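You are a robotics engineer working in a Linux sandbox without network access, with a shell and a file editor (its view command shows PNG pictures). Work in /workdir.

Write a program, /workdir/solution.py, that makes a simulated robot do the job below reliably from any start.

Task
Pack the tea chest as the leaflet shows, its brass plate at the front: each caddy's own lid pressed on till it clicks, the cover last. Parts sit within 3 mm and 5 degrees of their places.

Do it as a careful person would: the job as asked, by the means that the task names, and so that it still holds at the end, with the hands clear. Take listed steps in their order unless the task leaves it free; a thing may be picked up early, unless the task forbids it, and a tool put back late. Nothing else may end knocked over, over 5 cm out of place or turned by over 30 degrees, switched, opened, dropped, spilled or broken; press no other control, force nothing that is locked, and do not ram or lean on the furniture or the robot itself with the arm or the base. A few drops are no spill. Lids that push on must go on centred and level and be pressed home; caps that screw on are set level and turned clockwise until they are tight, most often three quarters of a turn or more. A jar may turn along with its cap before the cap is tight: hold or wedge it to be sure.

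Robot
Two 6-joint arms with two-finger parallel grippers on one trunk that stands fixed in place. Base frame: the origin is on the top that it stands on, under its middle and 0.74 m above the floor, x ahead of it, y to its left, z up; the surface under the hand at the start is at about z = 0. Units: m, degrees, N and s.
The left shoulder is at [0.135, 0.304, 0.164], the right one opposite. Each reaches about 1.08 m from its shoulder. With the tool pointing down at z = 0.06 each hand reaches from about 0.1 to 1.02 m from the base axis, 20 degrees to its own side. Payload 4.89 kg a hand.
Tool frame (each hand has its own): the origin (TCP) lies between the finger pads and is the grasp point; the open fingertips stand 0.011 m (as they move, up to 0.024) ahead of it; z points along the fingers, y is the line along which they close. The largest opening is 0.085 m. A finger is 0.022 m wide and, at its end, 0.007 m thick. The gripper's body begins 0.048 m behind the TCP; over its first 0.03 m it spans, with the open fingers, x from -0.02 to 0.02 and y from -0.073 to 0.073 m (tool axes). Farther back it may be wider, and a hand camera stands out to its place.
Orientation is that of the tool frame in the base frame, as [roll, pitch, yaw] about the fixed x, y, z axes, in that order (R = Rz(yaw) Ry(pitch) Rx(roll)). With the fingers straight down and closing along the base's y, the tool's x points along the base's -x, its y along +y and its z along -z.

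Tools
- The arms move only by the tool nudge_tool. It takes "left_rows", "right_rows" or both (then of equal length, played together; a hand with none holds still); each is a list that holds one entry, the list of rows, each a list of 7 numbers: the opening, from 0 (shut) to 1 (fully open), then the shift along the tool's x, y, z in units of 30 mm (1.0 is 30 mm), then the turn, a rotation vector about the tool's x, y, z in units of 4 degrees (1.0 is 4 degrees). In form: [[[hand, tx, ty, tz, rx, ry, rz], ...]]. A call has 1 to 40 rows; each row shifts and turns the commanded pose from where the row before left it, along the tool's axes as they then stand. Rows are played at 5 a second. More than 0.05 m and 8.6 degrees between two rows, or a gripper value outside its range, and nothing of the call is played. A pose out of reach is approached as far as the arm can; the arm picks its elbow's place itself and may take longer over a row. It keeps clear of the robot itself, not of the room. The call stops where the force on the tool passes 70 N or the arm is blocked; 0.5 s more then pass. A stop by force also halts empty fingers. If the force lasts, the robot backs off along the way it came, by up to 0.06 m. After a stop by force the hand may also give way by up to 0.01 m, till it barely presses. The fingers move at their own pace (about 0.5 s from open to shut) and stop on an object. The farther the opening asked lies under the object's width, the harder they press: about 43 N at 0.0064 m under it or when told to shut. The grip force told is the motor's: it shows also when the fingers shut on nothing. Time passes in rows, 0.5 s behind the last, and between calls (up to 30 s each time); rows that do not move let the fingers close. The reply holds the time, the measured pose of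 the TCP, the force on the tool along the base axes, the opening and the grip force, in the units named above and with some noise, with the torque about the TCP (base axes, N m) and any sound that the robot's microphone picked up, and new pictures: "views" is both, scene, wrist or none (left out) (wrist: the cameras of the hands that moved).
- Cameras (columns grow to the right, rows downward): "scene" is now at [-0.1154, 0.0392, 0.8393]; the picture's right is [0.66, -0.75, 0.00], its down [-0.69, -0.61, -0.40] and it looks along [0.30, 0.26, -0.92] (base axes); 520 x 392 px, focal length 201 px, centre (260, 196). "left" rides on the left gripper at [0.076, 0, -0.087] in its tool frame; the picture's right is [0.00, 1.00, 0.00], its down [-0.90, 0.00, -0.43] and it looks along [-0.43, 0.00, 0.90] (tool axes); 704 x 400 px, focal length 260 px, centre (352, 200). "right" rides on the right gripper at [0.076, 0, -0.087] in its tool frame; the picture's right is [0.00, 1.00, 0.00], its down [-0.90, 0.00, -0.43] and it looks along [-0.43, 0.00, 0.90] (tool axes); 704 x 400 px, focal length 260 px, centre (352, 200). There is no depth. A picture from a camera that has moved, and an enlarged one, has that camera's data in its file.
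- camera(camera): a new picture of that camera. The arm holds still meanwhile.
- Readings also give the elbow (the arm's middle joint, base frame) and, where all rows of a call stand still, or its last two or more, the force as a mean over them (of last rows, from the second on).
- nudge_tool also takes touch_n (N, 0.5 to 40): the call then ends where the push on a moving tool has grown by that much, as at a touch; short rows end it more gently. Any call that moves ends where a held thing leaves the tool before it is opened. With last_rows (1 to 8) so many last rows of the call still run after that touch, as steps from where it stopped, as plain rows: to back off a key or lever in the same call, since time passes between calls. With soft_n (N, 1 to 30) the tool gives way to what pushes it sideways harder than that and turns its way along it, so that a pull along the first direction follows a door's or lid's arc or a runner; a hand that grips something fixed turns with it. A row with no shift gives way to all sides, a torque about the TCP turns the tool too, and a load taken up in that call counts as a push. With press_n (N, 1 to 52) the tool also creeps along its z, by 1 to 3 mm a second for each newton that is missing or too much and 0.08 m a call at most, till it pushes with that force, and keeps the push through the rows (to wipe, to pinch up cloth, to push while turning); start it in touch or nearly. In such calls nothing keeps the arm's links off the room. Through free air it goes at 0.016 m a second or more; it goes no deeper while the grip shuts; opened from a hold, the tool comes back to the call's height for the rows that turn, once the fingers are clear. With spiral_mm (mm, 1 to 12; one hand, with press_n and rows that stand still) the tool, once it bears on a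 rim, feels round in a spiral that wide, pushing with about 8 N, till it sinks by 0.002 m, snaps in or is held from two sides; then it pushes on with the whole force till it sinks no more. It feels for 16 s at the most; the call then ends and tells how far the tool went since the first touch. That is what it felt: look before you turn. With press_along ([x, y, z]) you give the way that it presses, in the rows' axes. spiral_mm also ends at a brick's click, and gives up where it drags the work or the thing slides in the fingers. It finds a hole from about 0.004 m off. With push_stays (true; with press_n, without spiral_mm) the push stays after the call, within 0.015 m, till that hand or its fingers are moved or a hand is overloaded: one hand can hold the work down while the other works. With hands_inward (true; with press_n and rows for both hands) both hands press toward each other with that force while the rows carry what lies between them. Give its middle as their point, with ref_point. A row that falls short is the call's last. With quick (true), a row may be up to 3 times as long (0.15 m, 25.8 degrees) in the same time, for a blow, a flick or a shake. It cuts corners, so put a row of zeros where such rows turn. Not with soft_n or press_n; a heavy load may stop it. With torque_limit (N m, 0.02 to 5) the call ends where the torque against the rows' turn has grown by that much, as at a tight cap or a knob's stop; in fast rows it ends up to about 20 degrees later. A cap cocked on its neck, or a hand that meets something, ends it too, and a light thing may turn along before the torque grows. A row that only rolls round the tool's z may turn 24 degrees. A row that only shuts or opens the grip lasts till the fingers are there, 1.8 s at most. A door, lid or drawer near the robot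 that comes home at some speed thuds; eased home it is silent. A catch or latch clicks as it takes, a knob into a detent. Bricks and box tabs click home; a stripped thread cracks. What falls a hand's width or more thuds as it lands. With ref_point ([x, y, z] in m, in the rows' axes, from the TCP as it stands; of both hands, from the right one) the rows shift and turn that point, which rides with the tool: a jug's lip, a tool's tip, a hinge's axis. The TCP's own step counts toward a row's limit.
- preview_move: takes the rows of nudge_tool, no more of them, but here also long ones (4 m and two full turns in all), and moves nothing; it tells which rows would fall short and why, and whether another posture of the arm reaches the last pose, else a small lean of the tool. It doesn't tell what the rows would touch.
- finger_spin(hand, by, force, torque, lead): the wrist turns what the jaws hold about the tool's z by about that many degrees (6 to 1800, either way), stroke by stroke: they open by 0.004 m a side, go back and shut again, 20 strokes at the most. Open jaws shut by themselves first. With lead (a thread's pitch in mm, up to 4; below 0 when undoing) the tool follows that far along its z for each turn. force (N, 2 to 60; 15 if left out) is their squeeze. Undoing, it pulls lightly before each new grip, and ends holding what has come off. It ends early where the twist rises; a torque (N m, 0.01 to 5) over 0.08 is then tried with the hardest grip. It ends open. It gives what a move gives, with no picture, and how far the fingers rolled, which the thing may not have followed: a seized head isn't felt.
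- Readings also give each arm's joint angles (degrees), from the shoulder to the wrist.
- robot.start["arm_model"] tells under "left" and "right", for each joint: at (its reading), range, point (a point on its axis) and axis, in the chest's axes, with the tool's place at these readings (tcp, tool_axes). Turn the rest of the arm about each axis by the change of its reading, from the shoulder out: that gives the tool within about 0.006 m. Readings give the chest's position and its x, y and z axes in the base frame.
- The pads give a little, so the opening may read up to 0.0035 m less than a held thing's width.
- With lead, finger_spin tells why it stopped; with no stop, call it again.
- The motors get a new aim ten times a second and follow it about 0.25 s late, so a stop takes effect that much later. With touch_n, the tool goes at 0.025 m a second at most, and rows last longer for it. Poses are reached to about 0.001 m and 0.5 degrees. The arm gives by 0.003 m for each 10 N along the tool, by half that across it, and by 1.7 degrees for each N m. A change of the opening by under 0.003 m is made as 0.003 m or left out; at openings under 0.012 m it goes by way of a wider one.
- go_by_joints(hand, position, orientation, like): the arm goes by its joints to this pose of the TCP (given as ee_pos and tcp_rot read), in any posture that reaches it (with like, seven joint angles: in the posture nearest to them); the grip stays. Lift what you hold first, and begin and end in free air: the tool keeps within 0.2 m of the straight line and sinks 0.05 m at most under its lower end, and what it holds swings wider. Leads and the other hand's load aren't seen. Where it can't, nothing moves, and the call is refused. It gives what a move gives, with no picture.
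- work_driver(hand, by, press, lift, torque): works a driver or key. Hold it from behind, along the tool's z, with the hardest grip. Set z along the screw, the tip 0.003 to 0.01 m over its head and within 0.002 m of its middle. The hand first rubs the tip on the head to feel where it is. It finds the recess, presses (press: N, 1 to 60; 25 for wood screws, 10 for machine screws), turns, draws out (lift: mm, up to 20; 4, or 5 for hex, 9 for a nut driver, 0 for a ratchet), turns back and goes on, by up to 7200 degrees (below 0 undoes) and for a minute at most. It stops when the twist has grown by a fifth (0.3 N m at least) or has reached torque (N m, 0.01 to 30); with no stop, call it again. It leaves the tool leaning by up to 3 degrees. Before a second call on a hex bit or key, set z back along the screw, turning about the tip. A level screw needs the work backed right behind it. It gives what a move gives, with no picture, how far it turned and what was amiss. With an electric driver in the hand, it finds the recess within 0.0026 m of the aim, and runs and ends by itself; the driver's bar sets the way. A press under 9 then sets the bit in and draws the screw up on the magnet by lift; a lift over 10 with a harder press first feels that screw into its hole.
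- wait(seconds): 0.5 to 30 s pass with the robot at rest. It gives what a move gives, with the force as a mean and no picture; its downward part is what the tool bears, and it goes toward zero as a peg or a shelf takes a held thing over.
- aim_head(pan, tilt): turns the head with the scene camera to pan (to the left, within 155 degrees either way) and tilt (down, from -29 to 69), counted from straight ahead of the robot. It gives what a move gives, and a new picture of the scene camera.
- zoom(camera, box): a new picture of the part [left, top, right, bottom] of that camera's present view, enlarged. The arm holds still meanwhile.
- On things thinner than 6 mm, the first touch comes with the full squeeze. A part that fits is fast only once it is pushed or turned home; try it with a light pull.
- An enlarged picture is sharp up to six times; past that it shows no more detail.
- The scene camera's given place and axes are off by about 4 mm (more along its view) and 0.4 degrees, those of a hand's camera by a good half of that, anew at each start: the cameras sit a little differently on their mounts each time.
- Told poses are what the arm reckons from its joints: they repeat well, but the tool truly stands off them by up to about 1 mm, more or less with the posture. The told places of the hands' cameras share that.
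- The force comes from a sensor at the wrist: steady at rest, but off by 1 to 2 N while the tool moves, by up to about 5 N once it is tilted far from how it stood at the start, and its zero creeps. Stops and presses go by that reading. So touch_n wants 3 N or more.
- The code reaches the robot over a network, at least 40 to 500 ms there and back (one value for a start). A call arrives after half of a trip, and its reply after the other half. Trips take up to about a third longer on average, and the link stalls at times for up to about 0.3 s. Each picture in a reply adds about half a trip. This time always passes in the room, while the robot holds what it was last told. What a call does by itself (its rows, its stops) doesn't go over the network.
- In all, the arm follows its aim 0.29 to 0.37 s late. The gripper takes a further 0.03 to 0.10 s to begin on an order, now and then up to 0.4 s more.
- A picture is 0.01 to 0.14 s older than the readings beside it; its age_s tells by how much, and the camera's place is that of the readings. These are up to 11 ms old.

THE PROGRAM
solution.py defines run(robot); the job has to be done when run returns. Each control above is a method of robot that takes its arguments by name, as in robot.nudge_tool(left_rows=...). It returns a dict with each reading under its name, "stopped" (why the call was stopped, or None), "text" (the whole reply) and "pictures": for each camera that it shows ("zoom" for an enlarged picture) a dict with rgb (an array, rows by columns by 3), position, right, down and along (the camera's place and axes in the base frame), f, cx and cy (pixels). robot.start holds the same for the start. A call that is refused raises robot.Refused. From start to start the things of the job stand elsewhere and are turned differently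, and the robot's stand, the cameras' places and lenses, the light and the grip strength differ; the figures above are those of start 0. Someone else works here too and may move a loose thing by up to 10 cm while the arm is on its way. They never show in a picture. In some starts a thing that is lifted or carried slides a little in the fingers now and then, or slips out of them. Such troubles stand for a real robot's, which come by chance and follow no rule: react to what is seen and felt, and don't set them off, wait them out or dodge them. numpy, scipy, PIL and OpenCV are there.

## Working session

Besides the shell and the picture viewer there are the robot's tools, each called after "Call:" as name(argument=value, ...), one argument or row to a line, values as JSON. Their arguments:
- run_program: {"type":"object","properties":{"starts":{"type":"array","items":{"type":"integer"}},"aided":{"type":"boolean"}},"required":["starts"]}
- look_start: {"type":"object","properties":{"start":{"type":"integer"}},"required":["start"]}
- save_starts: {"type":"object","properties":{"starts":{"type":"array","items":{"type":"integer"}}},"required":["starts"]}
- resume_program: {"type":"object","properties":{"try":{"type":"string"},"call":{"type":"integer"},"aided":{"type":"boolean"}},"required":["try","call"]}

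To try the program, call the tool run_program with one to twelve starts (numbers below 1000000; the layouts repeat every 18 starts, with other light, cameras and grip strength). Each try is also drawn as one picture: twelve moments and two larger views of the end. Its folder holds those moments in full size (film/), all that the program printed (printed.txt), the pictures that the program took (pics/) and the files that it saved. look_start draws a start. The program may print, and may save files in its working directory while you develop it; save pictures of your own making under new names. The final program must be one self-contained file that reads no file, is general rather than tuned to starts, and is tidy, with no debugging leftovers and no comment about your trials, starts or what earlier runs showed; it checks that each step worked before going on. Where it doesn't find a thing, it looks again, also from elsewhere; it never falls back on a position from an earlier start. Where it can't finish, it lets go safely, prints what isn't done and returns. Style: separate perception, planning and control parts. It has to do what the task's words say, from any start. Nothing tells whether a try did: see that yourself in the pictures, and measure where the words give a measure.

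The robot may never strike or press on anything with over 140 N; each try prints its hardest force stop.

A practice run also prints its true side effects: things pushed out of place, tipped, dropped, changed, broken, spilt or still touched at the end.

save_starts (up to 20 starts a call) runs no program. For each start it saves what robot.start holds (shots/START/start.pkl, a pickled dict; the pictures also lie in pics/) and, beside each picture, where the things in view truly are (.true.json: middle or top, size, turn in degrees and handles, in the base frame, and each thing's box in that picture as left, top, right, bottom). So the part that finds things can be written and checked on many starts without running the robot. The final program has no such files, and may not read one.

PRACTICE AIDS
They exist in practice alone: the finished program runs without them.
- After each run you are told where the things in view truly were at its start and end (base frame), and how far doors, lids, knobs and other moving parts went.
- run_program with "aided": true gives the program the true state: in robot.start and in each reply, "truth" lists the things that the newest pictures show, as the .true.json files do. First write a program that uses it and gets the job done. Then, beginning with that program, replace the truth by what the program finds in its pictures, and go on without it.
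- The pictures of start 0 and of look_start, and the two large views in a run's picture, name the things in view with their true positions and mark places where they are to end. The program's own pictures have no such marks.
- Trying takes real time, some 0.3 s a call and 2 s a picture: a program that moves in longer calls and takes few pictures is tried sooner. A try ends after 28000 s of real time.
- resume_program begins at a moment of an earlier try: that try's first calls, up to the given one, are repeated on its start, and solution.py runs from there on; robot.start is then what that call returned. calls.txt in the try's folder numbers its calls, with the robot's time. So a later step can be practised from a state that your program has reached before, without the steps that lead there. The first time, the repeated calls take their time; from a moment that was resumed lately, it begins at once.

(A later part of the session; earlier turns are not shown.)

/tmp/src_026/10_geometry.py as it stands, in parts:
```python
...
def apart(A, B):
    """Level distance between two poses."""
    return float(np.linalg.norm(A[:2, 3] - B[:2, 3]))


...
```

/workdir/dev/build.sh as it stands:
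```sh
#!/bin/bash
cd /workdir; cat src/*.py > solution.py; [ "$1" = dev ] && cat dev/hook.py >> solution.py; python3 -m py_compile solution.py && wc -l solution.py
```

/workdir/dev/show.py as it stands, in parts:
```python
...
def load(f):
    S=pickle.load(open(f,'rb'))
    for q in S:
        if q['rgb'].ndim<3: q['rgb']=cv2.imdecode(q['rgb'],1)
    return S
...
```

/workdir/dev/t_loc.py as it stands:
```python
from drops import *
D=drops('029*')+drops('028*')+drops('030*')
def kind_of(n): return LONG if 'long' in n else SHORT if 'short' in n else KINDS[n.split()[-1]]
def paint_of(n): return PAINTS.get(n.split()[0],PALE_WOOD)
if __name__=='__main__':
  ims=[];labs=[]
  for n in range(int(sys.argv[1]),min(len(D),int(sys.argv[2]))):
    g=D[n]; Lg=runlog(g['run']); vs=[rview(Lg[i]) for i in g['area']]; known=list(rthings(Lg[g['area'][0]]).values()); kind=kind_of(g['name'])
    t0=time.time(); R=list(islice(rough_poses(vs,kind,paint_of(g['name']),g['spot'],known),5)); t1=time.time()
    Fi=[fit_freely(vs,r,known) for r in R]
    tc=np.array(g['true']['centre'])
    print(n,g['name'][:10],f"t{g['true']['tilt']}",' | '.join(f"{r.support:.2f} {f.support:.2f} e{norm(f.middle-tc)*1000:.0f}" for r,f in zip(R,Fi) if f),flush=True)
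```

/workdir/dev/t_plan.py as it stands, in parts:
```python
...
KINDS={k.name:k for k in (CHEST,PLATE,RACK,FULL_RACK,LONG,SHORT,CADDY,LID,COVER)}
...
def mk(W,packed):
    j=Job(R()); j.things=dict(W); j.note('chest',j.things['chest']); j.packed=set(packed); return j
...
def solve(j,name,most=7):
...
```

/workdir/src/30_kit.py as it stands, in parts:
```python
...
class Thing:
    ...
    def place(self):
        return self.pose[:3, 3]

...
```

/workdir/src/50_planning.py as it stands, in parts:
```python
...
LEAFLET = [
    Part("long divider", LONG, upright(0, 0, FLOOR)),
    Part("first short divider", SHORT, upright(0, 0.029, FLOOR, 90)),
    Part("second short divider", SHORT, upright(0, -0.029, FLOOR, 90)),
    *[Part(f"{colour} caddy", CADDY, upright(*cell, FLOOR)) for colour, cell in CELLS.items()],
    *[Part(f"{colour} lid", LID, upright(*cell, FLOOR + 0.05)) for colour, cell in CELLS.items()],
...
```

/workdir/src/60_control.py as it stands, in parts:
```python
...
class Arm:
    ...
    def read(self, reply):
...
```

```bash
cd /workdir; cat dev/hook.py | cut -c1-200; cat dev/t_cover.py | cut -c1-220; cat dev/hook_drop.py | cut -c1-220; cat dev/mkdrop.sh; cat dev/lg.sh; cat dev/runs.py | cut -c1-200
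```

```text
# ======== dev hook ========
import pickle as _pk, traceback as _tb, time as _time
np.set_printoptions(precision=1, suppress=True, linewidth=200)
_LOG = open('log.txt', 'w'); _S = dict(t=0, n=0, pics=0, truth=None, job=None); _SHOTS = []; _T = {}; _TMAX = 2400
def _log(*a):
    print(f"[{_S['n']} {_S['t']:.0f}s]", *a, file=_LOG, flush=True)
class _Robot:
    def __init__(s, r): s.r = r; s.start = r.start; s.Refused = r.Refused
    def __getattr__(s, name):
        f = getattr(s.r, name)
        def call(**k):
            if _S['t'] > _TMAX: print('TIME CAP'); raise SystemError
            t0, s0 = _time.time(), _S['t']; r = f(**k); _S['n'] += 1; _S['t'] = r.get('time') or _S['t']
            a = _T.setdefault(name + ('/short' if name == 'nudge_tool' and _S['t'] - s0 < 2.6 else ''), [0, 0, 0]); a[0] += 1; a[1] += _time.time() - t0; a[2] += _S['t'] - s0
            if r.get('pictures'): _S['truth'] = r.get('truth'); _S['pics'] += 1; _S['rgb'] = list(r['pictures'].values())[0]['rgb']
            if name == 'preview_move' and 'every row' not in r['text']: _log('   preview', list(k)[0][:1], r['text'][r['text'].find('(row'):][:70])
            if r.get('stopped') or r.get('heard'): _log('   stopped', str(r.get('stopped'))[:110], 'heard', r.get('heard'), 'gap', r.get('left_finger_gap'), r.get('right_finger_gap'))
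            return r
        return call
def _p(T): return f"({T[0,3]*1000:.1f},{T[1,3]*1000:.1f},{T[2,3]*1000:.1f} y{yaw_of(T):.1f} t{min(tilt_of(T),180-tilt_of(T)):.1f})"
def _err(t):
    key = {'chest': 'tea chest', 'caddy': 'tea caddy', 'lid': 'caddy lid'}.get(t.kind.name, t.kind.name)
    c = [q for q in _S['truth'] or [] if key in q['name']]
    if not c: return ''
    q = min(c, key=lambda q: norm(q['centre'] - t.middle))
    return f"err{(t.middle - q['centre']) * 1000} dyaw {wrap(yaw_of(t.pose) - q['yaw'] - 90, 360 if t.kind is CADDY else 180):.1f} TILT {q['tilt']} {q['name'].split()[0]}"
_fit = fit
def fit(view, thing, loose, others=(), pivot=None):
    import sys
    r = _fit(view, thing, loose, others, pivot); who = sys._getframe(1).f_code.co_name
    if who not in ('<listcomp>', '<genexpr>', 'find_all', 'dividers_in_rack', 'fit_freely', 'fit_level') and (len(view) == 1 or not r or r.support < .6):
        _log(f"  fit#{len(_SHOTS)-1}", who, thing.kind.name, r and f"{r.support:.2f} {_p(r.pose)} moved{(r.middle - thing.middle) * 1000} {_err(r)}")
        _SHOTS[-1]['fits'].append((thing.kind.name, thing.pose, loose, pivot, r and r.pose, [(o.kind.name, o.pose) for o in others]))
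    return r
_fa = find_anyhow
def find_anyhow(views, lost, paint, radius, known):
    r = _fa(views, lost, paint, radius, known)
    _log('  ANYHOW', lost.kind.name, radius, 'round', np.round(lost.middle * 1000), r and f"s{r.support:.2f} at {r.middle * 1000} tilt {tilt_of(r.pose):.0f} {_err(r)}")
    _SHOTS[-1]['anyhow'] = (len(views), lost.kind.name, lost.pose, paint, radius, [(o.kind.name, o.pose) for o in known], r and r.pose)
    return r
_picture = Arm.picture
def _pic(s, box):
    v = _picture(s, box)
    _SHOTS.append(dict(jpg=cv2.imencode('.jpg', _S['rgb'][..., ::-1], [cv2.IMWRITE_JPEG_QUALITY, 97, cv2.IMWRITE_JPEG_SAMPLING_FACTOR, cv2.IMWRITE_JPEG_SAMPLING_FACTOR_444])[1] if len(_SHOTS) < 230 el
                       things={n: (t.kind.name, t.pose) for n, t in _S['job'].things.items()}))
    _log(f" picture#{len(_SHOTS)-1}", s.side, _p(s.tool), f"f{v.f:.0f}")
    return v
Arm.picture = _pic
_follow = Arm.follow
def _f(s, poses, **k):
    r = _follow(s, poses, **k)
    if poses and (len(poses) > 1 and poses[-1] is poses[-2] or k): _log('      at', _p(s.tool), 'aim', poses[-1][:3, 3] * 1000, 'F', s.force, 'M', np.round(s.torque * 100), *k.values())
    return r
Arm.follow = _f
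def _wrap(name):
    f = getattr(Job, name)
    def g(s, *a, **k):
        _log(name, *[getattr(x, 'name', None) or getattr(x, 'side', None) or (x if isinstance(x, str) else '') for x in a])
        try: r = f(s, *a, **k)
        except Setback as e: _log('SETBACK', name, e); raise
        m = r if name in ('plan', 'plan_relay') else None
        while m:
            _log('  ->', m.arm.side, 'pick', _p(m.carry.pick), 'drop', _p(m.carry.drop), 'w', m.carry.grip.width, 'open', round(m.carry.grip.opening, 3), 'G' * m.carry.grip.grounded, 'righting', round
            m = m.onward
        if name == 'grasp': _log('  gap', a[0].arm.gap)
        if name in ('set_down', 'offset_from_seat'): _log('  =>', name, r and round(r * 1000, 1))
        if name == 'read_label': _log('  label', r, _err(s.things[a[1]]))
        return r
    setattr(Job, name, g)
for _n in ('search', 'examine', 'plan', 'plan_to_table', 'locate', 'mislay', 'grasp', 'read_label', 'bring_over', 'check_seated', 'offset_from_seat', 'set_down', 'put_down', 'plan_relay', 'hand_over',
    if hasattr(Job, _n): _wrap(_n)
_init = Job.__init__
def _i(s, robot): _S['job'] = s; _init(s, robot)
Job.__init__ = _i
_run = run
def run(robot):
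    t0 = _time.time()
    try: _run(_Robot(robot))
    except SystemError: pass
    except Exception: _log(_tb.format_exc()); print(_tb.format_exc()[-200:])
    finally:
        _pk.dump(_SHOTS, open('log.pkl', 'wb'))
        _log({k: [round(x) for x in v] for k, v in _T.items()}); _log('END', sorted(_S['job'].home), f"real {_time.time()-t0:.0f} cpu {_time.process_time():.0f}")
        print(len(_S['job'].home), 'done', f"real {_time.time()-t0:.0f} cpu {_time.process_time():.0f} sim {_S['t']:.0f} calls {_S['n']} pics {_S['pics']}")
exec(open('/workdir/dev/t_plan.py').read().split("if __name__")[0])
from collections import Counter
def where(W,t):
    r=apply(inv(W['rack'].pose),t.middle); c=apply(inv(W['chest'].pose),t.middle)
    return 'rack' if abs(r[0])<.075 and abs(r[1])<.08 else 'chest' if abs(c[0])<.075 and abs(c[1])<.11 else 'else'
def case(seed,n):
    name,p,W,packed,st=pickle.load(open(f'/workdir/dev/keep/falls_{seed}.pkl','rb'))[n]; W={k:Thing(KINDS[a],b) for k,(a,b) in W.items()}
    W[name]=W[name].at(p)
    if tilt_of(p)<8 and abs(p[2,1])<.02: W[name]=W[name].at(upright(*W[name].middle[:2],p[2,3],yaw_of(p)))
    return name,W,packed,st
if __name__=='__main__':
  seed=int(sys.argv[1]); S=Counter()
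  for n in eval(sys.argv[2]):
    name,W,packed,st=case(seed,n); t=W[name]; t0=time.time(); j=mk(W,packed)
    o=solve(j,name)
    if name[0]=='f' and o[-1]=='SEAT' and not j.things['second short divider'].stands: o+=solve(j,'second short divider')
    txt=' | '.join(o); k='STUCK0' if 'drags 0' in txt else 'nudge' if 'STUCK' in txt else 'way' if 'cover>' in txt or 'caddy>' in txt or 'lid>' in txt else 'R' if 'w4R' in txt else 'relay' if txt.count(':w')>1 else 'dire
    S[where(W,t),k]+=1
    if k in('STUCK0','nudge','way') or len(sys.argv)>3: print(seed,n,'st',st,name[:8],where(W,t),f"t{tilt_of(t.pose):.0f} e{np.degrees(np.arcsin(t.pose[2,1])):.0f}",np.round(apply(inv(W['chest' if where(W,t)=='chest' els
  print(sorted(S.items()))


# ======== induced drops ========
_install = Job.install; _over = Job.bring_over; _DROPPED = set(); _rng = None
def _bring(job):
    global _rng
    _rng = _rng or np.random.default_rng(int(abs(job.things['chest'].place[0]) * 1e7))
    m = job.move; arm = m.arm; kind = m.carry.thing.kind
    key = m.name if m.base not in (None, 'rack') else None
    if key and key not in _DROPPED and not _DROPPED.add(key) and _rng.random() < _P.get(kind, 0) and len(_GONE) < _MOST:
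        _GONE.append(key)
        up = at_height(arm.aim, m.carry.height)
        poses = [at_height(arm.aim, z) for z in np.linspace(arm.aim[2, 3], m.carry.height, 4)[1:]] + [t for leg in arm.reach.route(up, at_height(m.carry.drop, m.carry.height + .015), m.carry.height) for t in leg]
        k = int(min(_rng.geometric(.2), len(poses))); poses = (poses + [poses[-1]] * 2)[:k + 2]
        rows = arm.rows(poses); rr = list(rows.values())[0][0]
        for r in rr[k:]: r[0] = (m.carry.grip.width + 0.008) / 0.085
        arm.read(arm.robot.nudge_tool(**rows)); arm.aim, arm.aim_known = arm.tool, False
        _log('DROP', m.name, k, 'of', len(poses)); print('DROP', m.name)
        arm.set_opening(0)
        raise Setback('induced drop')
    _over(job)
_GONE = []
Job.bring_over = _bring
def _inst(job, part):
    if part.kind not in _ONLY: raise SystemError
    _install(job, part)
Job.install = _inst
#!/bin/bash
cd /workdir; dev/build.sh dev; cat dev/hook_drop.py >> solution.py; echo "$1" >> solution.py; python3 -m py_compile solution.py
#!/bin/bash
# dev/lg.sh RUN [from-call] [lines]
grep -v "^\[[0-9]* [0-9]*s\]       at\|picture#\|SETBACK install\|\] install\|\] locate\|\] mislay\|\] examine\|\] grasp\|\] bring_over\|\] set_down\|\] check_seated\|\] offset_from\|\] plan \|preview" /workdir/runs/$1/log.txt | awk -v f=${2:-0} '{n=substr($1,2)+0} n>=f' | sed 's/ divider//g; s/  */ /g; s/righting/R/; s/goal tilt/gt/; s/moved\[[^]]*\]//; s/stopped stopped in/stop/; s/the force on the tool changed by as much as was asked.*heard/touch/' | awk '!($3=="fit_held"||$4=="fit_held")||$3!=p{print} {p=$3}' | head -${3:-70} | cut -c1-170
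from core import *
KINDS={k.name:k for k in (CHEST,PLATE,RACK,FULL_RACK,LONG,SHORT,CADDY,LID,COVER)}
_C={}
def runlog(run):
    if run not in _C:
        d=glob.glob(f'/workdir/runs/{run}')[0]
        L=pickle.load(open(d+'/log.pkl','rb')); P=sorted(glob.glob(d+'/pics/*_zoom.png'),key=lambda p:int(p.split('/')[-1].split('_')[0]))
        for q,p in zip(L,P): q['file']=p
        _C[run]=L
    return _C[run]
def rview(q):
    rgb=(cv2.imdecode(q['jpg'],1) if q.get('jpg') is not None else cv2.imread(q['file']))[...,::-1].copy(); T=q['told']
    pic=dict(rgb=rgb,position=T[:3,3],right=T[:3,0],down=T[:3,1],along=T[:3,2],f=q['f'],cx=q['centre'][0]+.5,cy=q['centre'][1]+.5)
    v=View(pic,hand_at(q['tcp'],q['gap']),np.zeros(6) if q['err'] is None else q['err']); v.rgb=rgb
    return v
def rthings(q): return {n:Thing(KINDS[k],p) for n,(k,p) in q['things'].items() if k in KINDS}
def show(items,cols=3,scale=0.8):
    sheet([rview(runlog(r)[i]).rgb for r,i in items],'/workdir/pics/a.png',cols,scale,[f"{r} #{i}" for r,i in items])
```

```bash
cd /workdir; ls runs | tail -60 | tr '\n' ' '; echo; ls dev/keep; ls shots | tr '\n' ' '; cat dev/t_plan2.py | cut -c1-220; cat dev/t_replay.py | cut -c1-220; df -h /workdir | tail -1
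```

```text
033_start21 033_start24 034_start24 034_start36 034_start37 034_start38 034_start40 034_start41 034_start43 034_start44 034_start45 034_start46 034_start48 034_start49 035_start3 036_start24 036_start36 037_start24 037_start36 037_start43 037_start46 037_start48 037_start49 038_start36 038_start37 038_start38 038_start43 038_start45 038_start49 039_start36 039_start38 039_start45 039_start54 039_start55 039_start56 040_start72 040_start73 040_start74 040_start75 040_start76 040_start77 040_start78 040_start79 040_start80 040_start81 040_start82 040_start83 041_start72 042_start72 042_start76 042_start79 043_start74 043_start76 043_start79 043_start81 044_start76 044_start79 045_start76 045_start79 046_start79 
any_cases.pkl
falls_0.pkl
falls_1.pkl
falls_2.pkl
r1.pkl
r2.pkl
rep_a.txt
rep_b.txt
wood.pkl
worlds.pkl
x1.txt
x2.txt
0 1 10 11 12 13 14 15 16 17 2 3 4 5 6 7 8 9 from t_plan import *
RES={**pickle.load(open('keep/r1.pkl','rb')),**pickle.load(open('keep/r2.pkl','rb'))}
from runs import runlog, rview
from t_loc import D
from data import sheet
ims=[]
for n in (2,7,18,5):
    name,p,W,packed=RES[n]; W={k:Thing(KINDS[a],b) for k,(a,b) in W.items()}; t=Thing(SHORT,p); W[name]=t
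    q=inv(W['rack'].pose)@p
    print(n,'in rack',(inv(W['rack'].pose)@np.r_[t.middle,1])[:3]*1000,'axes z comps',p[2,:3],'chest',W['chest'].place,[ (k,round(room(t,[o],.05)*1000)) for k,o in W.items() if k!=name and room(t,[o],.05)<.03])
    ob=[o for k,o in W.items() if k not in (name,'cover')]
    r=sorted(((room_for_hand(p@g.tool,g.opening,ob),g.width,lean(p@g.tool)) for g in spare_grips(SHORT) if g.comes_from_above(p)),reverse=True)
    print('   ',len(r),[(round(a*1000,1),b,c) for a,b,c in r[:5]])
    ims.append(rview(runlog(D[n]['run'])[D[n]['close'][0]]).rgb)
sheet(ims,'/workdir/pics/a.png',2,0.7,['2','7','18','5'])
from t_any import *
import runs
if not os.path.exists('keep/any_cases.pkl'):
    out=[];seen=set()
    for run in sorted(os.path.basename(d) for d in glob.glob('/workdir/runs/03[3-8]_*') if os.path.exists(d+'/log.pkl')):
        runs._C.clear()
        for _,i in cases([run]):
            nn,k,p,paint,rad,known,res=runlog(run)[i]['anyhow']; T=truths(run,i); lost=Thing(KINDS[k],p)
            near=[c for c,t in T if norm(c[:2]-lost.middle[:2])<rad]
            j=judge(res is not None and lost.at(res) or None,T)
            key=(run,rad,tuple(np.round(near[0]/.015)) if near else None,j)
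            if key in seen and not(near and j!='ok'): continue
            seen.add(key); out.append((run,i,bool(near),rad,k,j))
    pickle.dump(out,open('keep/any_cases.pkl','wb'))
C=pickle.load(open('keep/any_cases.pkl','rb'))
if len(sys.argv)<2:
    from collections import Counter
    print(len(C),sorted(Counter(c[2:4]+c[5:] for c in C).items()))
else:
    last=None
    for n in eval(sys.argv[1]):
        run,i,near,rad,k,j=C[n]
        if run!=last: runs._C.clear(); last=run
        views,lost,paint,rad,known,res=setup(run,i); t0=time.time()
        r=find_anyhow(views,lost,paint,rad,known)
        print(n,run,i,near,rad,k[:5],j,judge(r,truths(run,i)),r and round(r.support,2),round(time.time()-t0),flush=True)
/dev/vda        252G  4.7G   77G   6% /
```

```bash
cd /workdir/dev; cat > t_all.py <<'E'
exec(open('/workdir/dev/t_plan.py').read().split("if __name__")[0])
import os
def world(layout):
    f=f'keep/lay{layout}.pkl'
    if os.path.exists(f): return pickle.load(open(f,'rb'))
    for d in sorted(glob.glob('/workdir/runs/*_start*'),reverse=True):
        if int(d.split('start')[-1])%18!=layout or not os.path.exists(d+'/log.pkl'): continue
        try: L=pickle.load(open(d+'/log.pkl','rb'))
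        except Exception: continue
        L=[q['things'] for q in L if isinstance(q,dict) and 'things' in q and len(q['things'])>=18]
        if len(L)<40: continue
        W=dict(L[0])
        for q in L:
            for n,(k,p) in q.items():
                if n in W and k=='caddy' and apart(p,W[n][1])<.005 and abs(p[2,3])<.002: W[n]=(k,p)
        pickle.dump((d,W),open(f,'wb')); return d,W
for lay in eval(sys.argv[1]):
    w=world(lay)
    if not w: print(lay,'none'); continue
    W={n:Thing(KINDS[k],p) for n,(k,p) in w[1].items()}
    j=mk(W,()); out=[]; t0=time.time()
    for part in LEAFLET:
        o=solve(j,part.name)
        out.append(j.arm.side[0] if o==['SEAT'] else f"[{part.name}: {' | '.join(o)} {j.arm.side[0]}]")
    print(lay,os.path.basename(w[0]),'chest',np.round(W['chest'].place[:2],2),''.join(out),round(time.time()-t0),flush=True)
E
(python3 t_all.py 'range(0,18,2)' > keep/x1.txt 2>&1 &  python3 t_all.py 'range(1,18,2)' > keep/x2.txt 2>&1; wait); cat keep/x1.txt keep/x2.txt | cut -c1-260
```

```text
0 040_start72 chest [0.24 0.38] llllrrrrrrrrrrr[cover: tab l:w22 0/0y-6>0/0y-0  | SEAT r] 12
2 040_start74 chest [0.29 0.39] lllllllrrllllrll 11
4 040_start76 chest [ 0.29 -0.01] lllrllllllllllll 13
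6 036_start24 chest [ 0.29 -0.02] [long divider: cover>tab l:w22 0/0y0>0/0y-0  | SEAT l]llrrrrlllllllll 15
8 034_start44 chest [0.34 0.03] lllrlllrrrrrrrrr 13
10 040_start82 chest [ 0.29 -0.02] lllrllllllllllll 12
12 034_start48 chest [0.34 0.03] lllrlllrrrrrrrrr 12
14 none
16 none
1 040_start73 chest [0.29 0.38] llllllrrrllllrll 11
3 040_start75 chest [ 0.29 -0.01] lllrllllllllllll 13
5 040_start77 chest [ 0.29 -0.02] lllrllllllllllll 13
7 040_start79 chest [0.29 0.43] llllllrrrlllllll 12
9 040_start81 chest [0.34 0.43] llllllllllllllll 12
11 040_start83 chest [0.34 0.03] lllrllllllllllll 12
13 034_start49 chest [0.29 0.44] llllllllrlllllll 10
15 none
17 none
```

```bash
cd /workdir; dev/build.sh dev; mkdir -p dev/backup/src_047; cp src/*.py dev/backup/src_047/
```

```text
2610 solution.py
```

Call:
run_program(
  starts=[90,96,97,98,99,102,103,104,105,106,107,92],
)

```text
start 90: the program ran to its end; ended at 1451 s after 882 calls; force stops 0; side effects: none; picture: runs/047_start90/film.png
truly, at the start (base frame, m): green tea caddy middle [0.223, 0.137, 0.03], turned -2.0 degrees; red tea caddy middle [0.061, 0.156, 0.03], turned 16.0 degrees; yellow tea caddy middle [0.242, 0.204, 0.03], turned -90.0 degrees; blue tea caddy middle [0.101, 0.233, 0.03], turned -81.0 degrees; white tea caddy middle [0.183, 0.057, 0.03], turned -105.0 degrees; black tea caddy middle [0.135, 0.147, 0.03], turned -99.0 degrees; chest cover middle [0.339, 0.668, 0.037], turned -96.0 degrees; green caddy lid middle [0.288, 0.023, 0.008], turned -91.0 degrees; red caddy lid middle [0.31, 0.221, 0.008], turned -100.0 degrees; yellow caddy lid middle [0.374, 0.298, 0.008], turned -9.0 degrees; blue caddy lid middle [0.38, 0.133, 0.008], turned -95.0 degrees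; white caddy lid middle [0.392, 0.22, 0.008], turned -87.0 degrees; black caddy lid middle [0.374, 0.388, 0.008], turned -83.0 degrees; leaflet middle [0.543, -0.065, 0.133], turned -90.0 degrees; leaflet middle [0.537, 0.42, 0.133], turned -90.0 degrees; tea glass middle [0.395, -0.125, 0.053], turned -90.0 degrees
truly, at the end (base frame, m): long divider middle [0.237, 0.62, 0.026], turned -90.0 degrees; short divider middle [0.197, 0.62, 0.026], turned -90.0 degrees; short divider middle [0.157, 0.62, 0.026], turned -90.0 degrees; green tea caddy middle [0.223, 0.137, 0.03], turned -2.0 degrees; red tea caddy middle [0.061, 0.156, 0.03], turned 16.0 degrees; yellow tea caddy middle [0.242, 0.204, 0.03], turned -90.0 degrees; blue tea caddy middle [0.101, 0.233, 0.03], turned -81.0 degrees; white tea caddy middle [0.183, 0.057, 0.03], turned -105.0 degrees; black tea caddy middle [0.135, 0.147, 0.03], turned -99.0 degrees; chest cover middle [0.339, 0.668, 0.037], turned -96.0 degrees; green caddy lid middle [0.288, 0.023, 0.008], turned -91.0 degrees; red caddy lid middle [0.31, 0.221, 0.008], turned -100.0 degrees; yellow caddy lid middle [0.374, 0.298, 0.008], turned -9.0 degrees; blue caddy lid middle [0.38, 0.133, 0.008], turned -95.0 degrees; white caddy lid middle [0.392, 0.22, 0.008], turned -87.0 degrees; black caddy lid middle [0.374, 0.388, 0.008], turned -83.0 degrees
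taking stock: not found: cover
taking stock: not found: cover
taking stock: not found: cover
taking stock: not found: cover
taking stock: not found: cover
taking stock: not found: cover
taking stock: not found: cover
taking stock: not found: cover
taking stock: not found: cover
taking stock: not found: cover
Not done: long divider, first short divider, second short divider, green caddy, red caddy, yellow caddy, blue caddy, white caddy, black caddy, green lid, red lid, yellow lid, blue lid, white lid, black lid, cover
0 done real 1199 cpu 113 sim 1451 calls 882 pics 240

start 96: the program ran to its end; ended at 1174 s after 681 calls; force stops 0; side effects: none; picture: runs/047_start96/film.png
truly, at the start (base frame, m): long divider middle [0.287, 0.22, 0.026], turned -90.0 degrees; short divider middle [0.247, 0.22, 0.026], turned -90.0 degrees; short divider middle [0.207, 0.22, 0.026], turned -90.0 degrees; green tea caddy middle [0.29, -0.244, 0.03], turned -85.0 degrees; red tea caddy middle [0.067, -0.197, 0.03], turned -16.0 degrees; yellow tea caddy middle [0.281, -0.16, 0.03], turned -80.0 degrees; blue tea caddy middle [0.115, -0.113, 0.03], turned -102.0 degrees; white tea caddy middle [0.198, -0.363, 0.03], turned -65.0 degrees; black tea caddy middle [0.167, -0.228, 0.03], turned -115.0 degrees; chest cover middle [0.374, 0.201, 0.037], turned -90.0 degrees; green caddy lid middle [0.396, -0.34, 0.008], turned -120.0 degrees; red caddy lid middle [0.373, -0.176, 0.008], turned -83.0 degrees; yellow caddy lid middle [0.412, -0.1, 0.008], turned -90.0 degrees; blue caddy lid middle [0.444, -0.254, 0.008], turned -64.0 degrees; white caddy lid middle [0.447, -0.18, 0.008], turned -90.0 degrees; black caddy lid middle [0.423, -0.019, 0.008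], turned 164.0 degrees
truly, at the end (base frame, m): long divider middle [0.286, -0.014, 0.03], turned -90.0 degrees; short divider middle [0.285, 0.015, 0.03], turned -180.0 degrees; short divider middle [0.285, -0.043, 0.03], turned -180.0 degrees; green tea caddy middle [0.314, 0.044, 0.038], turned -90.0 degrees; red tea caddy middle [0.315, -0.015, 0.038], turned -91.0 degrees; yellow tea caddy middle [0.315, -0.072, 0.038], turned -90.0 degrees; blue tea caddy middle [0.257, 0.043, 0.038], turned -90.0 degrees; white tea caddy middle [0.257, -0.015, 0.038], turned -90.0 degrees; black tea caddy middle [0.258, -0.073, 0.038], turned -90.0 degrees; chest cover middle [0.285, -0.014, 0.071], turned -90.0 degrees; green caddy lid middle [0.314, 0.044, 0.066], turned -165.0 degrees; red caddy lid middle [0.315, -0.015, 0.066], turned -127.0 degrees; yellow caddy lid middle [0.315, -0.072, 0.066], turned -44.0 degrees; blue caddy lid middle [0.257, 0.043, 0.066], turned -154.0 degrees; white caddy lid middle [0.257, -0.015, 0.066], turned -44.0 degrees; black caddy lid middle [0.258, -0.073, 0.066], turned 119.0 degrees
The tea chest is packed.
16 done real 1177 cpu 36 sim 1174 calls 681 pics 96

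start 97: the program ran to its end; ended at 1043 s after 707 calls; force stops 0; side effects: none; picture: runs/047_start97/film.png
truly, at the start (base frame, m): long divider middle [0.287, 0.67, 0.026], turned -90.0 degrees; short divider middle [0.247, 0.67, 0.026], turned -90.0 degrees; short divider middle [0.207, 0.67, 0.026], turned -90.0 degrees; green tea caddy middle [0.302, 0.204, 0.03], turned -95.0 degrees; yellow tea caddy middle [0.298, 0.285, 0.03], turned -81.0 degrees; white tea caddy middle [0.266, 0.124, 0.03], turned -54.0 degrees; black tea caddy middle [0.188, 0.172, 0.03], turned -88.0 degrees; chest cover middle [0.385, 0.643, 0.037], turned -90.0 degrees; green caddy lid middle [0.442, 0.133, 0.008], turned -92.0 degrees; red caddy lid middle [0.375, 0.285, 0.008], turned -8.0 degrees; yellow caddy lid middle [0.408, 0.355, 0.008], turned 92.0 degrees; blue caddy lid middle [0.392, 0.203, 0.008], turned -90.0 degrees; white caddy lid middle [0.448, 0.271, 0.008], turned -96.0 degrees; black caddy lid middle [0.405, 0.43, 0.008], turned -111.0 degrees; tea chest middle [0.287, 0.435, 0.021], turned -90.0 degrees; tea glass middle [0.445, -0.075, 0.053], turned -90.0 degrees
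truly, at the end (base frame, m): long divider middle [0.287, 0.436, 0.03], turned -89.0 degrees; short divider middle [0.287, 0.464, 0.03], turned -180.0 degrees; short divider middle [0.288, 0.407, 0.03], turned 180.0 degrees; green tea caddy middle [0.316, 0.494, 0.038], turned -89.0 degrees; red tea caddy middle [0.317, 0.437, 0.038], turned -90.0 degrees; yellow tea caddy middle [0.317, 0.379, 0.038], turned -90.0 degrees; blue tea caddy middle [0.257, 0.494, 0.038], turned -90.0 degrees; white tea caddy middle [0.259, 0.436, 0.038], turned -90.0 degrees; black tea caddy middle [0.258, 0.378, 0.038], turned -91.0 degrees; chest cover middle [0.286, 0.435, 0.071], turned -90.0 degrees; green caddy lid middle [0.316, 0.494, 0.066], turned -47.0 degrees; red caddy lid middle [0.317, 0.437, 0.066], turned -53.0 degrees; yellow caddy lid middle [0.317, 0.379, 0.066], turned 48.0 degrees; blue caddy lid middle [0.257, 0.494, 0.066], turned -45.0 degrees; white caddy lid middle [0.259, 0.436, 0.066], turned -141.0 degrees; black caddy lid middle [0.258, 0.378, 0.066], turned -155.0 degrees
The tea chest is packed.
16 done real 1085 cpu 33 sim 1043 calls 707 pics 88

start 98: the program ran to its end; ended at 958 s after 687 calls; force stops 0; side effects: none; picture: runs/047_start98/film.png
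truly, at the start (base frame, m): long divider middle [0.337, 0.27, 0.026], turned -90.0 degrees; short divider middle [0.297, 0.27, 0.026], turned -90.0 degrees; short divider middle [0.257, 0.27, 0.026], turned -90.0 degrees; green tea caddy middle [0.332, -0.21, 0.03], turned -92.0 degrees; red tea caddy middle [0.135, -0.248, 0.03], turned -58.0 degrees; yellow tea caddy middle [0.334, -0.122, 0.03], turned -94.0 degrees; blue tea caddy middle [0.16, 0.001, 0.03], turned -124.0 degrees; white tea caddy middle [0.34, -0.317, 0.03], turned -63.0 degrees; black tea caddy middle [0.248, -0.237, 0.03], turned -98.0 degrees; chest cover middle [0.436, 0.26, 0.037], turned -93.0 degrees; green caddy lid middle [0.488, -0.223, 0.008], turned -86.0 degrees; red caddy lid middle [0.407, -0.118, 0.008], turned -91.0 degrees; yellow caddy lid middle [0.458, -0.053, 0.008], turned -92.0 degrees; blue caddy lid middle [0.405, -0.207, 0.008], turned -81.0 degrees; white caddy lid middle [0.476, -0.123, 0.008], turned -78.0 degrees; black caddy lid middle [0.47, 0.088, 0.008], turned 22.0 degrees
truly, at the end (base frame, m): long divider middle [0.337, 0.037, 0.03], turned -89.0 degrees; short divider middle [0.336, 0.066, 0.03], turned 0.0 degrees; short divider middle [0.338, 0.008, 0.03], turned 0.0 degrees; green tea caddy middle [0.367, 0.094, 0.038], turned -89.0 degrees; red tea caddy middle [0.366, 0.037, 0.038], turned -91.0 degrees; yellow tea caddy middle [0.366, -0.021, 0.038], turned -89.0 degrees; blue tea caddy middle [0.308, 0.095, 0.038], turned -90.0 degrees; white tea caddy middle [0.308, 0.038, 0.038], turned -89.0 degrees; black tea caddy middle [0.309, -0.021, 0.038], turned -85.0 degrees; chest cover middle [0.337, 0.037, 0.071], turned -89.0 degrees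; green caddy lid middle [0.367, 0.094, 0.066], turned -131.0 degrees; red caddy lid middle [0.366, 0.037, 0.066], turned -94.0 degrees; yellow caddy lid middle [0.366, -0.021, 0.066], turned -92.0 degrees; blue caddy lid middle [0.308, 0.095, 0.066], turned -125.0 degrees; white caddy lid middle [0.308, 0.038, 0.066], turned -123.0 degrees; black caddy lid middle [0.309, -0.021, 0.066], turned -68.0 degrees
red lid: the red lid was not where it had been
The tea chest is packed.
16 done real 1016 cpu 49 sim 958 calls 687 pics 97

start 99: the program ran to its end; ended at 799 s after 618 calls; force stops 0; side effects: none; picture: runs/047_start99/film.png
truly, at the start (base frame, m): long divider middle [0.337, 0.67, 0.026], turned -90.0 degrees; short divider middle [0.297, 0.67, 0.026], turned -90.0 degrees; short divider middle [0.257, 0.67, 0.026], turned -90.0 degrees; green tea caddy middle [0.337, 0.2, 0.03], turned -90.0 degrees; red tea caddy middle [0.177, 0.161, 0.03], turned -86.0 degrees; yellow tea caddy middle [0.332, 0.289, 0.03], turned -90.0 degrees; blue tea caddy middle [0.21, 0.306, 0.03], turned -76.0 degrees; white tea caddy middle [0.276, 0.099, 0.03], turned -80.0 degrees; black tea caddy middle [0.254, 0.2, 0.03], turned -90.0 degrees; chest cover middle [0.431, 0.669, 0.037], turned -96.0 degrees; green caddy lid middle [0.495, 0.105, 0.008], turned -105.0 degrees; red caddy lid middle [0.429, 0.284, 0.008], turned -96.0 degrees; yellow caddy lid middle [0.449, 0.364, 0.008], turned -96.0 degrees; blue caddy lid middle [0.431, 0.189, 0.008], turned -76.0 degrees; white caddy lid middle [0.511, 0.242, 0.008], turned -112.0 degrees; black caddy lid middle [0.45, 0.43, 0.008], turned -90.0 degrees
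truly, at the end (base frame, m): long divider middle [0.339, 0.435, 0.03], turned -90.0 degrees; short divider middle [0.339, 0.464, 0.03], turned -180.0 degrees; short divider middle [0.339, 0.406, 0.03], turned 180.0 degrees; green tea caddy middle [0.368, 0.493, 0.038], turned -90.0 degrees; red tea caddy middle [0.368, 0.435, 0.038], turned -90.0 degrees; yellow tea caddy middle [0.367, 0.376, 0.038], turned -90.0 degrees; blue tea caddy middle [0.309, 0.493, 0.038], turned -91.0 degrees; white tea caddy middle [0.309, 0.436, 0.038], turned -90.0 degrees; chest cover middle [0.338, 0.435, 0.071], turned -90.0 degrees; green caddy lid middle [0.368, 0.493, 0.066], turned -60.0 degrees; red caddy lid middle [0.368, 0.435, 0.066], turned -51.0 degrees; yellow caddy lid middle [0.367, 0.376, 0.066], turned -5.0 degrees; blue caddy lid middle [0.309, 0.493, 0.066], turned -31.0 degrees; white caddy lid middle [0.309, 0.436, 0.066], turned -67.0 degrees; black caddy lid middle [0.31, 0.378, 0.066], turned -46.0 degrees; tea chest middle [0.338, 0.435, 0.021], turned -90.0 degrees
The tea chest is packed.
16 done real 875 cpu 30 sim 799 calls 618 pics 83

start 102: the program ran to its end; ended at 897 s after 658 calls; force stops 0; side effects: none; picture: runs/047_start102/film.png
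truly, at the start (base frame, m): long divider middle [0.337, 0.27, 0.026], turned -90.0 degrees; short divider middle [0.297, 0.27, 0.026], turned -90.0 degrees; short divider middle [0.257, 0.27, 0.026], turned -90.0 degrees; green tea caddy middle [0.328, -0.194, 0.03], turned -91.0 degrees; red tea caddy middle [0.151, -0.239, 0.03], turned -124.0 degrees; yellow tea caddy middle [0.342, -0.121, 0.03], turned -92.0 degrees; blue tea caddy middle [0.182, -0.013, 0.03], turned -124.0 degrees; white tea caddy middle [0.31, -0.308, 0.03], turned -109.0 degrees; black tea caddy middle [0.243, -0.124, 0.03], turned -126.0 degrees; chest cover middle [0.435, 0.262, 0.037], turned -95.0 degrees; green caddy lid middle [0.431, -0.322, 0.008], turned 70.0 degrees; red caddy lid middle [0.409, -0.13, 0.008], turned -90.0 degrees; yellow caddy lid middle [0.482, -0.055, 0.008], turned -119.0 degrees; blue caddy lid middle [0.469, -0.214, 0.008], turned -73.0 degrees; white caddy lid middle [0.484, -0.134, 0.008], turned -89.0 degrees; black caddy lid middle [0.457, 0.056, 0.008], turned -127.0 degrees
truly, at the end (base frame, m): long divider middle [0.338, 0.037, 0.03], turned -89.0 degrees; short divider middle [0.337, 0.066, 0.03], turned 1.0 degrees; short divider middle [0.338, 0.008, 0.03], turned 0.0 degrees; green tea caddy middle [0.365, 0.095, 0.038], turned -90.0 degrees; red tea caddy middle [0.367, 0.038, 0.038], turned -89.0 degrees; yellow tea caddy middle [0.369, -0.019, 0.038], turned -88.0 degrees; blue tea caddy middle [0.308, 0.095, 0.038], turned -88.0 degrees; white tea caddy middle [0.309, 0.036, 0.038], turned -89.0 degrees; black tea caddy middle [0.309, -0.021, 0.038], turned -89.0 degrees; chest cover middle [0.338, 0.038, 0.071], turned -89.0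 degrees; green caddy lid middle [0.365, 0.095, 0.066], turned 26.0 degrees; red caddy lid middle [0.367, 0.038, 0.066], turned -135.0 degrees; yellow caddy lid middle [0.369, -0.019, 0.066], turned 151.0 degrees; blue caddy lid middle [0.308, 0.095, 0.066], turned -117.0 degrees; white caddy lid middle [0.309, 0.036, 0.066], turned -133.0 degrees; black caddy lid middle [0.309, -0.021, 0.066], turned -171.0 degrees
The tea chest is packed.
16 done real 959 cpu 34 sim 897 calls 658 pics 88

start 103: the program ran to its end; ended at 1000 s after 750 calls; force stops 0; side effects: none; picture: runs/047_start103/film.png
truly, at the start (base frame, m): long divider middle [0.287, 0.67, 0.026], turned -90.0 degrees; short divider middle [0.247, 0.67, 0.026], turned -90.0 degrees; short divider middle [0.207, 0.67, 0.026], turned -90.0 degrees; green tea caddy middle [0.297, 0.205, 0.03], turned -85.0 degrees; red tea caddy middle [0.129, 0.237, 0.03], turned -77.0 degrees; yellow tea caddy middle [0.298, 0.293, 0.03], turned -80.0 degrees; blue tea caddy middle [0.207, 0.266, 0.03], turned -92.0 degrees; white tea caddy middle [0.214, 0.084, 0.03], turned -101.0 degrees; black tea caddy middle [0.21, 0.181, 0.03], turned -80.0 degrees; chest cover middle [0.407, 0.68, 0.037], turned -90.0 degrees; green caddy lid middle [0.362, 0.125, 0.008], turned -96.0 degrees; red caddy lid middle [0.372, 0.283, 0.008], turned -83.0 degrees; yellow caddy lid middle [0.417, 0.356, 0.008], turned -82.0 degrees; blue caddy lid middle [0.429, 0.175, 0.008], turned -92.0 degrees; white caddy lid middle [0.442, 0.279, 0.008], turned -91.0 degrees; black caddy lid middle [0.404, 0.476, 0.008], turned -86.0 degrees
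truly, at the end (base frame, m): long divider middle [0.29, 0.435, 0.03], turned -90.0 degrees; short divider middle [0.29, 0.465, 0.03], turned -180.0 degrees; short divider middle [0.29, 0.406, 0.03], turned -180.0 degrees; green tea caddy middle [0.32, 0.495, 0.038], turned -90.0 degrees; red tea caddy middle [0.319, 0.436, 0.038], turned -90.0 degrees; yellow tea caddy middle [0.319, 0.378, 0.038], turned -90.0 degrees; blue tea caddy middle [0.262, 0.495, 0.038], turned -90.0 degrees; black tea caddy middle [0.262, 0.378, 0.038], turned -91.0 degrees; chest cover middle [0.29, 0.436, 0.071], turned -90.0 degrees; green caddy lid middle [0.32, 0.495, 0.066], turned -124.0 degrees; red caddy lid middle [0.319, 0.436, 0.066], turned -128.0 degrees; yellow caddy lid middle [0.319, 0.378, 0.066], turned -127.0 degrees; blue caddy lid middle [0.262, 0.495, 0.066], turned -137.0 degrees; white caddy lid middle [0.261, 0.436, 0.066], turned -136.0 degrees; black caddy lid middle [0.262, 0.378, 0.066], turned -131.0 degrees; tea chest middle [0.289, 0.436, 0.021], turned -90.0 degrees
red caddy: it caught on a rim
green lid: the fingers did not close on it
The tea chest is packed.
16 done real 1057 cpu 47 sim 1000 calls 750 pics 101

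start 104: the program ran to its end; ended at 852 s after 655 calls; force stops 0; side effects: none; picture: runs/047_start104/film.png
truly, at the start (base frame, m): long divider middle [0.337, 0.27, 0.026], turned -90.0 degrees; short divider middle [0.297, 0.27, 0.026], turned -90.0 degrees; short divider middle [0.257, 0.27, 0.026], turned -90.0 degrees; green tea caddy middle [0.332, -0.2, 0.03], turned -92.0 degrees; red tea caddy middle [0.26, -0.316, 0.03], turned -71.0 degrees; yellow tea caddy middle [0.218, -0.007, 0.03], turned -71.0 degrees; blue tea caddy middle [0.212, -0.099, 0.03], turned -93.0 degrees; white tea caddy middle [0.343, -0.295, 0.03], turned -85.0 degrees; black tea caddy middle [0.207, -0.216, 0.03], turned -78.0 degrees; chest cover middle [0.447, 0.267, 0.037], turned -78.0 degrees; green caddy lid middle [0.505, -0.203, 0.008], turned -88.0 degrees; red caddy lid middle [0.341, -0.127, 0.008], turned -92.0 degrees; yellow caddy lid middle [0.492, -0.042, 0.008], turned -81.0 degrees; blue caddy lid middle [0.413, -0.11, 0.008], turned -68.0 degrees; white caddy lid middle [0.422, -0.206, 0.008], turned -88.0 degrees; black caddy lid middle [0.49, 0.033, 0.008], turned -67.0 degrees
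truly, at the end (base frame, m): long divider middle [0.339, 0.037, 0.03], turned -90.0 degrees; short divider middle [0.339, 0.065, 0.03], turned 0.0 degrees; short divider middle [0.34, 0.008, 0.03], turned 0.0 degrees; green tea caddy middle [0.367, 0.096, 0.038], turned -90.0 degrees; red tea caddy middle [0.368, 0.037, 0.038], turned -91.0 degrees; yellow tea caddy middle [0.369, -0.02, 0.038], turned -90.0 degrees; blue tea caddy middle [0.309, 0.095, 0.038], turned -89.0 degrees; white tea caddy middle [0.31, 0.038, 0.038], turned -89.0 degrees; chest cover middle [0.339, 0.036, 0.071], turned -90.0 degrees; green caddy lid middle [0.367, 0.096, 0.066], turned -131.0 degrees; red caddy lid middle [0.368, 0.037, 0.066], turned -137.0 degrees; yellow caddy lid middle [0.369, -0.02, 0.066], turned -126.0 degrees; blue caddy lid middle [0.309, 0.095, 0.066], turned -66.0 degrees; white caddy lid middle [0.31, 0.038, 0.066], turned -133.0 degrees; black caddy lid middle [0.309, -0.021, 0.066], turned -112.0 degrees; tea chest middle [0.338, 0.037, 0.021], turned -90.0 degrees
cover: the cover was not where it had been
The tea chest is packed.
16 done real 920 cpu 65 sim 851 calls 655 pics 95

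start 105: the program ran to its end; ended at 972 s after 681 calls; force stops 0; side effects: none; picture: runs/047_start105/film.png
truly, at the start (base frame, m): long divider middle [0.337, 0.27, 0.026], turned -90.0 degrees; short divider middle [0.297, 0.27, 0.026], turned -90.0 degrees; short divider middle [0.257, 0.27, 0.026], turned -90.0 degrees; green tea caddy middle [0.347, -0.2, 0.03], turned -93.0 degrees; red tea caddy middle [0.25, -0.319, 0.03], turned 167.0 degrees; yellow tea caddy middle [0.336, -0.11, 0.03], turned -78.0 degrees; blue tea caddy middle [0.225, -0.125, 0.03], turned -56.0 degrees; white tea caddy middle [0.34, -0.282, 0.03], turned 57.0 degrees; black tea caddy middle [0.147, -0.066, 0.03], turned -96.0 degrees; chest cover middle [0.433, 0.262, 0.037], turned -86.0 degrees; green caddy lid middle [0.454, -0.277, 0.008], turned -83.0 degrees; red caddy lid middle [0.406, -0.117, 0.008], turned -91.0 degrees; yellow caddy lid middle [0.498, -0.046, 0.008], turned -102.0 degrees; blue caddy lid middle [0.426, -0.191, 0.008], turned -99.0 degrees; white caddy lid middle [0.502, -0.162, 0.008], turned -90.0 degrees; black caddy lid middle [0.493, 0.087, 0.008], turned -82.0 degrees
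truly, at the end (base frame, m): long divider middle [0.336, 0.037, 0.03], turned -90.0 degrees; short divider middle [0.336, 0.066, 0.03], turned 0.0 degrees; short divider middle [0.336, 0.008, 0.03], turned -180.0 degrees; green tea caddy middle [0.364, 0.096, 0.038], turned -90.0 degrees; red tea caddy middle [0.366, 0.038, 0.038], turned -91.0 degrees; yellow tea caddy middle [0.365, -0.02, 0.038], turned -89.0 degrees; blue tea caddy middle [0.306, 0.096, 0.038], turned -90.0 degrees; white tea caddy middle [0.307, 0.038, 0.038], turned -90.0 degrees; chest cover middle [0.336, 0.037, 0.071], turned -90.0 degrees; green caddy lid middle [0.364, 0.096, 0.066], turned -127.0 degrees; red caddy lid middle [0.366, 0.038, 0.066], turned 179.0 degrees; yellow caddy lid middle [0.365, -0.02, 0.066], turned -147.0 degrees; blue caddy lid middle [0.306, 0.096, 0.066], turned -143.0 degrees; white caddy lid middle [0.307, 0.038, 0.066], turned -135.0 degrees; black caddy lid middle [0.307, -0.021, 0.066], turned -127.0 degrees; tea chest middle [0.335, 0.037, 0.021], turned -90.0 degrees
green caddy: the green caddy was not where it had been
The tea chest is packed.
16 done real 1023 cpu 53 sim 972 calls 681 pics 101

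start 106: the program ran to its end; ended at 976 s after 629 calls; force stops 0; side effects: none; picture: runs/047_start106/film.png
truly, at the start (base frame, m): long divider middle [0.287, 0.22, 0.026], turned -90.0 degrees; short divider middle [0.247, 0.22, 0.026], turned -90.0 degrees; short divider middle [0.207, 0.22, 0.026], turned -90.0 degrees; green tea caddy middle [0.299, -0.256, 0.03], turned -84.0 degrees; red tea caddy middle [0.094, -0.239, 0.03], turned 127.0 degrees; yellow tea caddy middle [0.291, -0.187, 0.03], turned -94.0 degrees; blue tea caddy middle [0.128, -0.082, 0.03], turned -79.0 degrees; white tea caddy middle [0.254, -0.344, 0.03], turned -85.0 degrees; black tea caddy middle [0.18, -0.153, 0.03], turned -97.0 degrees; chest cover middle [0.376, 0.217, 0.037], turned -92.0 degrees; green caddy lid middle [0.444, -0.28, 0.008], turned -104.0 degrees; red caddy lid middle [0.38, -0.17, 0.008], turned -94.0 degrees; yellow caddy lid middle [0.45, -0.096, 0.008], turned -93.0 degrees; blue caddy lid middle [0.367, -0.25, 0.008], turned -90.0 degrees; white caddy lid middle [0.448, -0.177, 0.008], turned -85.0 degrees; black caddy lid middle [0.424, -0.028, 0.008], turned -82.0 degrees
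truly, at the end (base frame, m): long divider middle [0.285, -0.014, 0.03], turned -90.0 degrees; short divider middle [0.285, 0.015, 0.03], turned 180.0 degrees; short divider middle [0.284, -0.043, 0.03], turned 180.0 degrees; green tea caddy middle [0.315, 0.044, 0.038], turned -89.0 degrees; red tea caddy middle [0.315, -0.015, 0.038], turned -93.0 degrees; yellow tea caddy middle [0.315, -0.073, 0.038], turned -90.0 degrees; blue tea caddy middle [0.257, 0.044, 0.038], turned -90.0 degrees; white tea caddy middle [0.256, -0.015, 0.038], turned -90.0 degrees; black tea caddy middle [0.256, -0.073, 0.038], turned -91.0 degrees; chest cover middle [0.285, -0.014, 0.071], turned -90.0 degrees; green caddy lid middle [0.315, 0.044, 0.066], turned -59.0 degrees; red caddy lid middle [0.315, -0.015, 0.066], turned -50.0 degrees; yellow caddy lid middle [0.315, -0.073, 0.066], turned -2.0 degrees; blue caddy lid middle [0.257, 0.044, 0.066], turned -46.0 degrees; white caddy lid middle [0.256, -0.015, 0.066], turned -40.0 degrees; black caddy lid middle [0.256, -0.073, 0.066], turned -37.0 degrees
The tea chest is packed.
16 done real 1009 cpu 32 sim 976 calls 629 pics 87

start 107: the program ran to its end; ended at 979 s after 677 calls; force stops 0; side effects: none; picture: runs/047_start107/film.png
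truly, at the start (base frame, m): long divider middle [0.287, 0.22, 0.026], turned -90.0 degrees; short divider middle [0.247, 0.22, 0.026], turned -90.0 degrees; short divider middle [0.207, 0.22, 0.026], turned -90.0 degrees; green tea caddy middle [0.301, -0.261, 0.03], turned 4.0 degrees; red tea caddy middle [0.205, -0.319, 0.03], turned -90.0 degrees; yellow tea caddy middle [0.292, -0.153, 0.03], turned -100.0 degrees; blue tea caddy middle [0.119, -0.056, 0.03], turned -94.0 degrees; white tea caddy middle [0.275, -0.372, 0.03], turned -77.0 degrees; black tea caddy middle [0.137, -0.152, 0.03], turned -97.0 degrees; chest cover middle [0.409, 0.239, 0.037], turned -94.0 degrees; green caddy lid middle [0.4, -0.36, 0.008], turned -94.0 degrees; red caddy lid middle [0.367, -0.175, 0.008], turned -90.0 degrees; yellow caddy lid middle [0.405, -0.103, 0.008], turned -113.0 degrees; blue caddy lid middle [0.411, -0.263, 0.008], turned -95.0 degrees; white caddy lid middle [0.445, -0.19, 0.008], turned -99.0 degrees; black caddy lid middle [0.458, 0.013, 0.008], turned -91.0 degrees
truly, at the end (base frame, m): long divider middle [0.289, -0.014, 0.03], turned -90.0 degrees; short divider middle [0.29, 0.014, 0.03], turned 0.0 degrees; short divider middle [0.289, -0.044, 0.03], turned 0.0 degrees; green tea caddy middle [0.319, 0.044, 0.038], turned -90.0 degrees; red tea caddy middle [0.319, -0.015, 0.038], turned -90.0 degrees; yellow tea caddy middle [0.319, -0.073, 0.038], turned -89.0 degrees; blue tea caddy middle [0.259, 0.043, 0.038], turned -90.0 degrees; white tea caddy middle [0.26, -0.015, 0.038], turned -89.0 degrees; black tea caddy middle [0.261, -0.074, 0.038], turned -90.0 degrees; chest cover middle [0.289, -0.015, 0.071], turned -90.0 degrees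; green caddy lid middle [0.319, 0.044, 0.066], turned -140.0 degrees; red caddy lid middle [0.319, -0.015, 0.066], turned -135.0 degrees; yellow caddy lid middle [0.319, -0.073, 0.066], turned -158.0 degrees; blue caddy lid middle [0.259, 0.043, 0.066], turned -140.0 degrees; white caddy lid middle [0.26, -0.015, 0.066], turned -145.0 degrees; black caddy lid middle [0.261, -0.074, 0.066], turned -136.0 degrees
white caddy: the white caddy was not where it had been
The tea chest is packed.
16 done real 1020 cpu 55 sim 978 calls 677 pics 100

start 92: the program ran to its end; ended at 1248 s after 776 calls; force stops 0; side effects: none; picture: runs/047_start92/film.png
truly, at the start (base frame, m): long divider middle [0.287, 0.62, 0.026], turned -90.0 degrees; short divider middle [0.247, 0.62, 0.026], turned -90.0 degrees; short divider middle [0.207, 0.62, 0.026], turned -90.0 degrees; green tea caddy middle [0.294, 0.144, 0.03], turned -80.0 degrees; red tea caddy middle [0.108, 0.195, 0.03], turned -62.0 degrees; yellow tea caddy middle [0.293, 0.239, 0.03], turned -93.0 degrees; blue tea caddy middle [0.209, 0.233, 0.03], turned -73.0 degrees; white tea caddy middle [0.227, 0.048, 0.03], turned -38.0 degrees; black tea caddy middle [0.214, 0.139, 0.03], turned -77.0 degrees; chest cover middle [0.384, 0.649, 0.037], turned -83.0 degrees; green caddy lid middle [0.333, 0.067, 0.008], turned -80.0 degrees; red caddy lid middle [0.36, 0.233, 0.008], turned -85.0 degrees; yellow caddy lid middle [0.429, 0.311, 0.008], turned -87.0 degrees; blue caddy lid middle [0.397, 0.147, 0.008], turned -80.0 degrees; white caddy lid middle [0.445, 0.223, 0.008], turned -72.0 degrees; black caddy lid middle [0.408, 0.477, 0.008], turned -116.0 degrees
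truly, at the end (base frame, m): long divider middle [0.289, 0.386, 0.03], turned 90.0 degrees; short divider middle [0.289, 0.415, 0.03], turned -179.0 degrees; short divider middle [0.289, 0.357, 0.03], turned -180.0 degrees; green tea caddy middle [0.317, 0.445, 0.038], turned -90.0 degrees; red tea caddy middle [0.319, 0.386, 0.038], turned -90.0 degrees; yellow tea caddy middle [0.319, 0.329, 0.038], turned -90.0 degrees; blue tea caddy middle [0.259, 0.444, 0.038], turned -90.0 degrees; white tea caddy middle [0.259, 0.386, 0.038], turned -91.0 degrees; black tea caddy middle [0.26, 0.328, 0.038], turned -89.0 degrees; chest cover middle [0.288, 0.386, 0.071], turned -90.0 degrees; green caddy lid middle [0.317, 0.445, 0.066], turned -124.0 degrees; red caddy lid middle [0.319, 0.386, 0.066], turned -174.0 degrees; yellow caddy lid middle [0.319, 0.329, 0.066], turned -131.0 degrees; blue caddy lid middle [0.259, 0.444, 0.066], turned -124.0 degrees; white caddy lid middle [0.259, 0.386, 0.066], turned -116.0 degrees; black caddy lid middle [0.26, 0.328, 0.066], turned -160.0 degrees
blue caddy: the fingers did not close on it
The tea chest is packed.
16 done real 1278 cpu 89 sim 1248 calls 776 pics 112
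```

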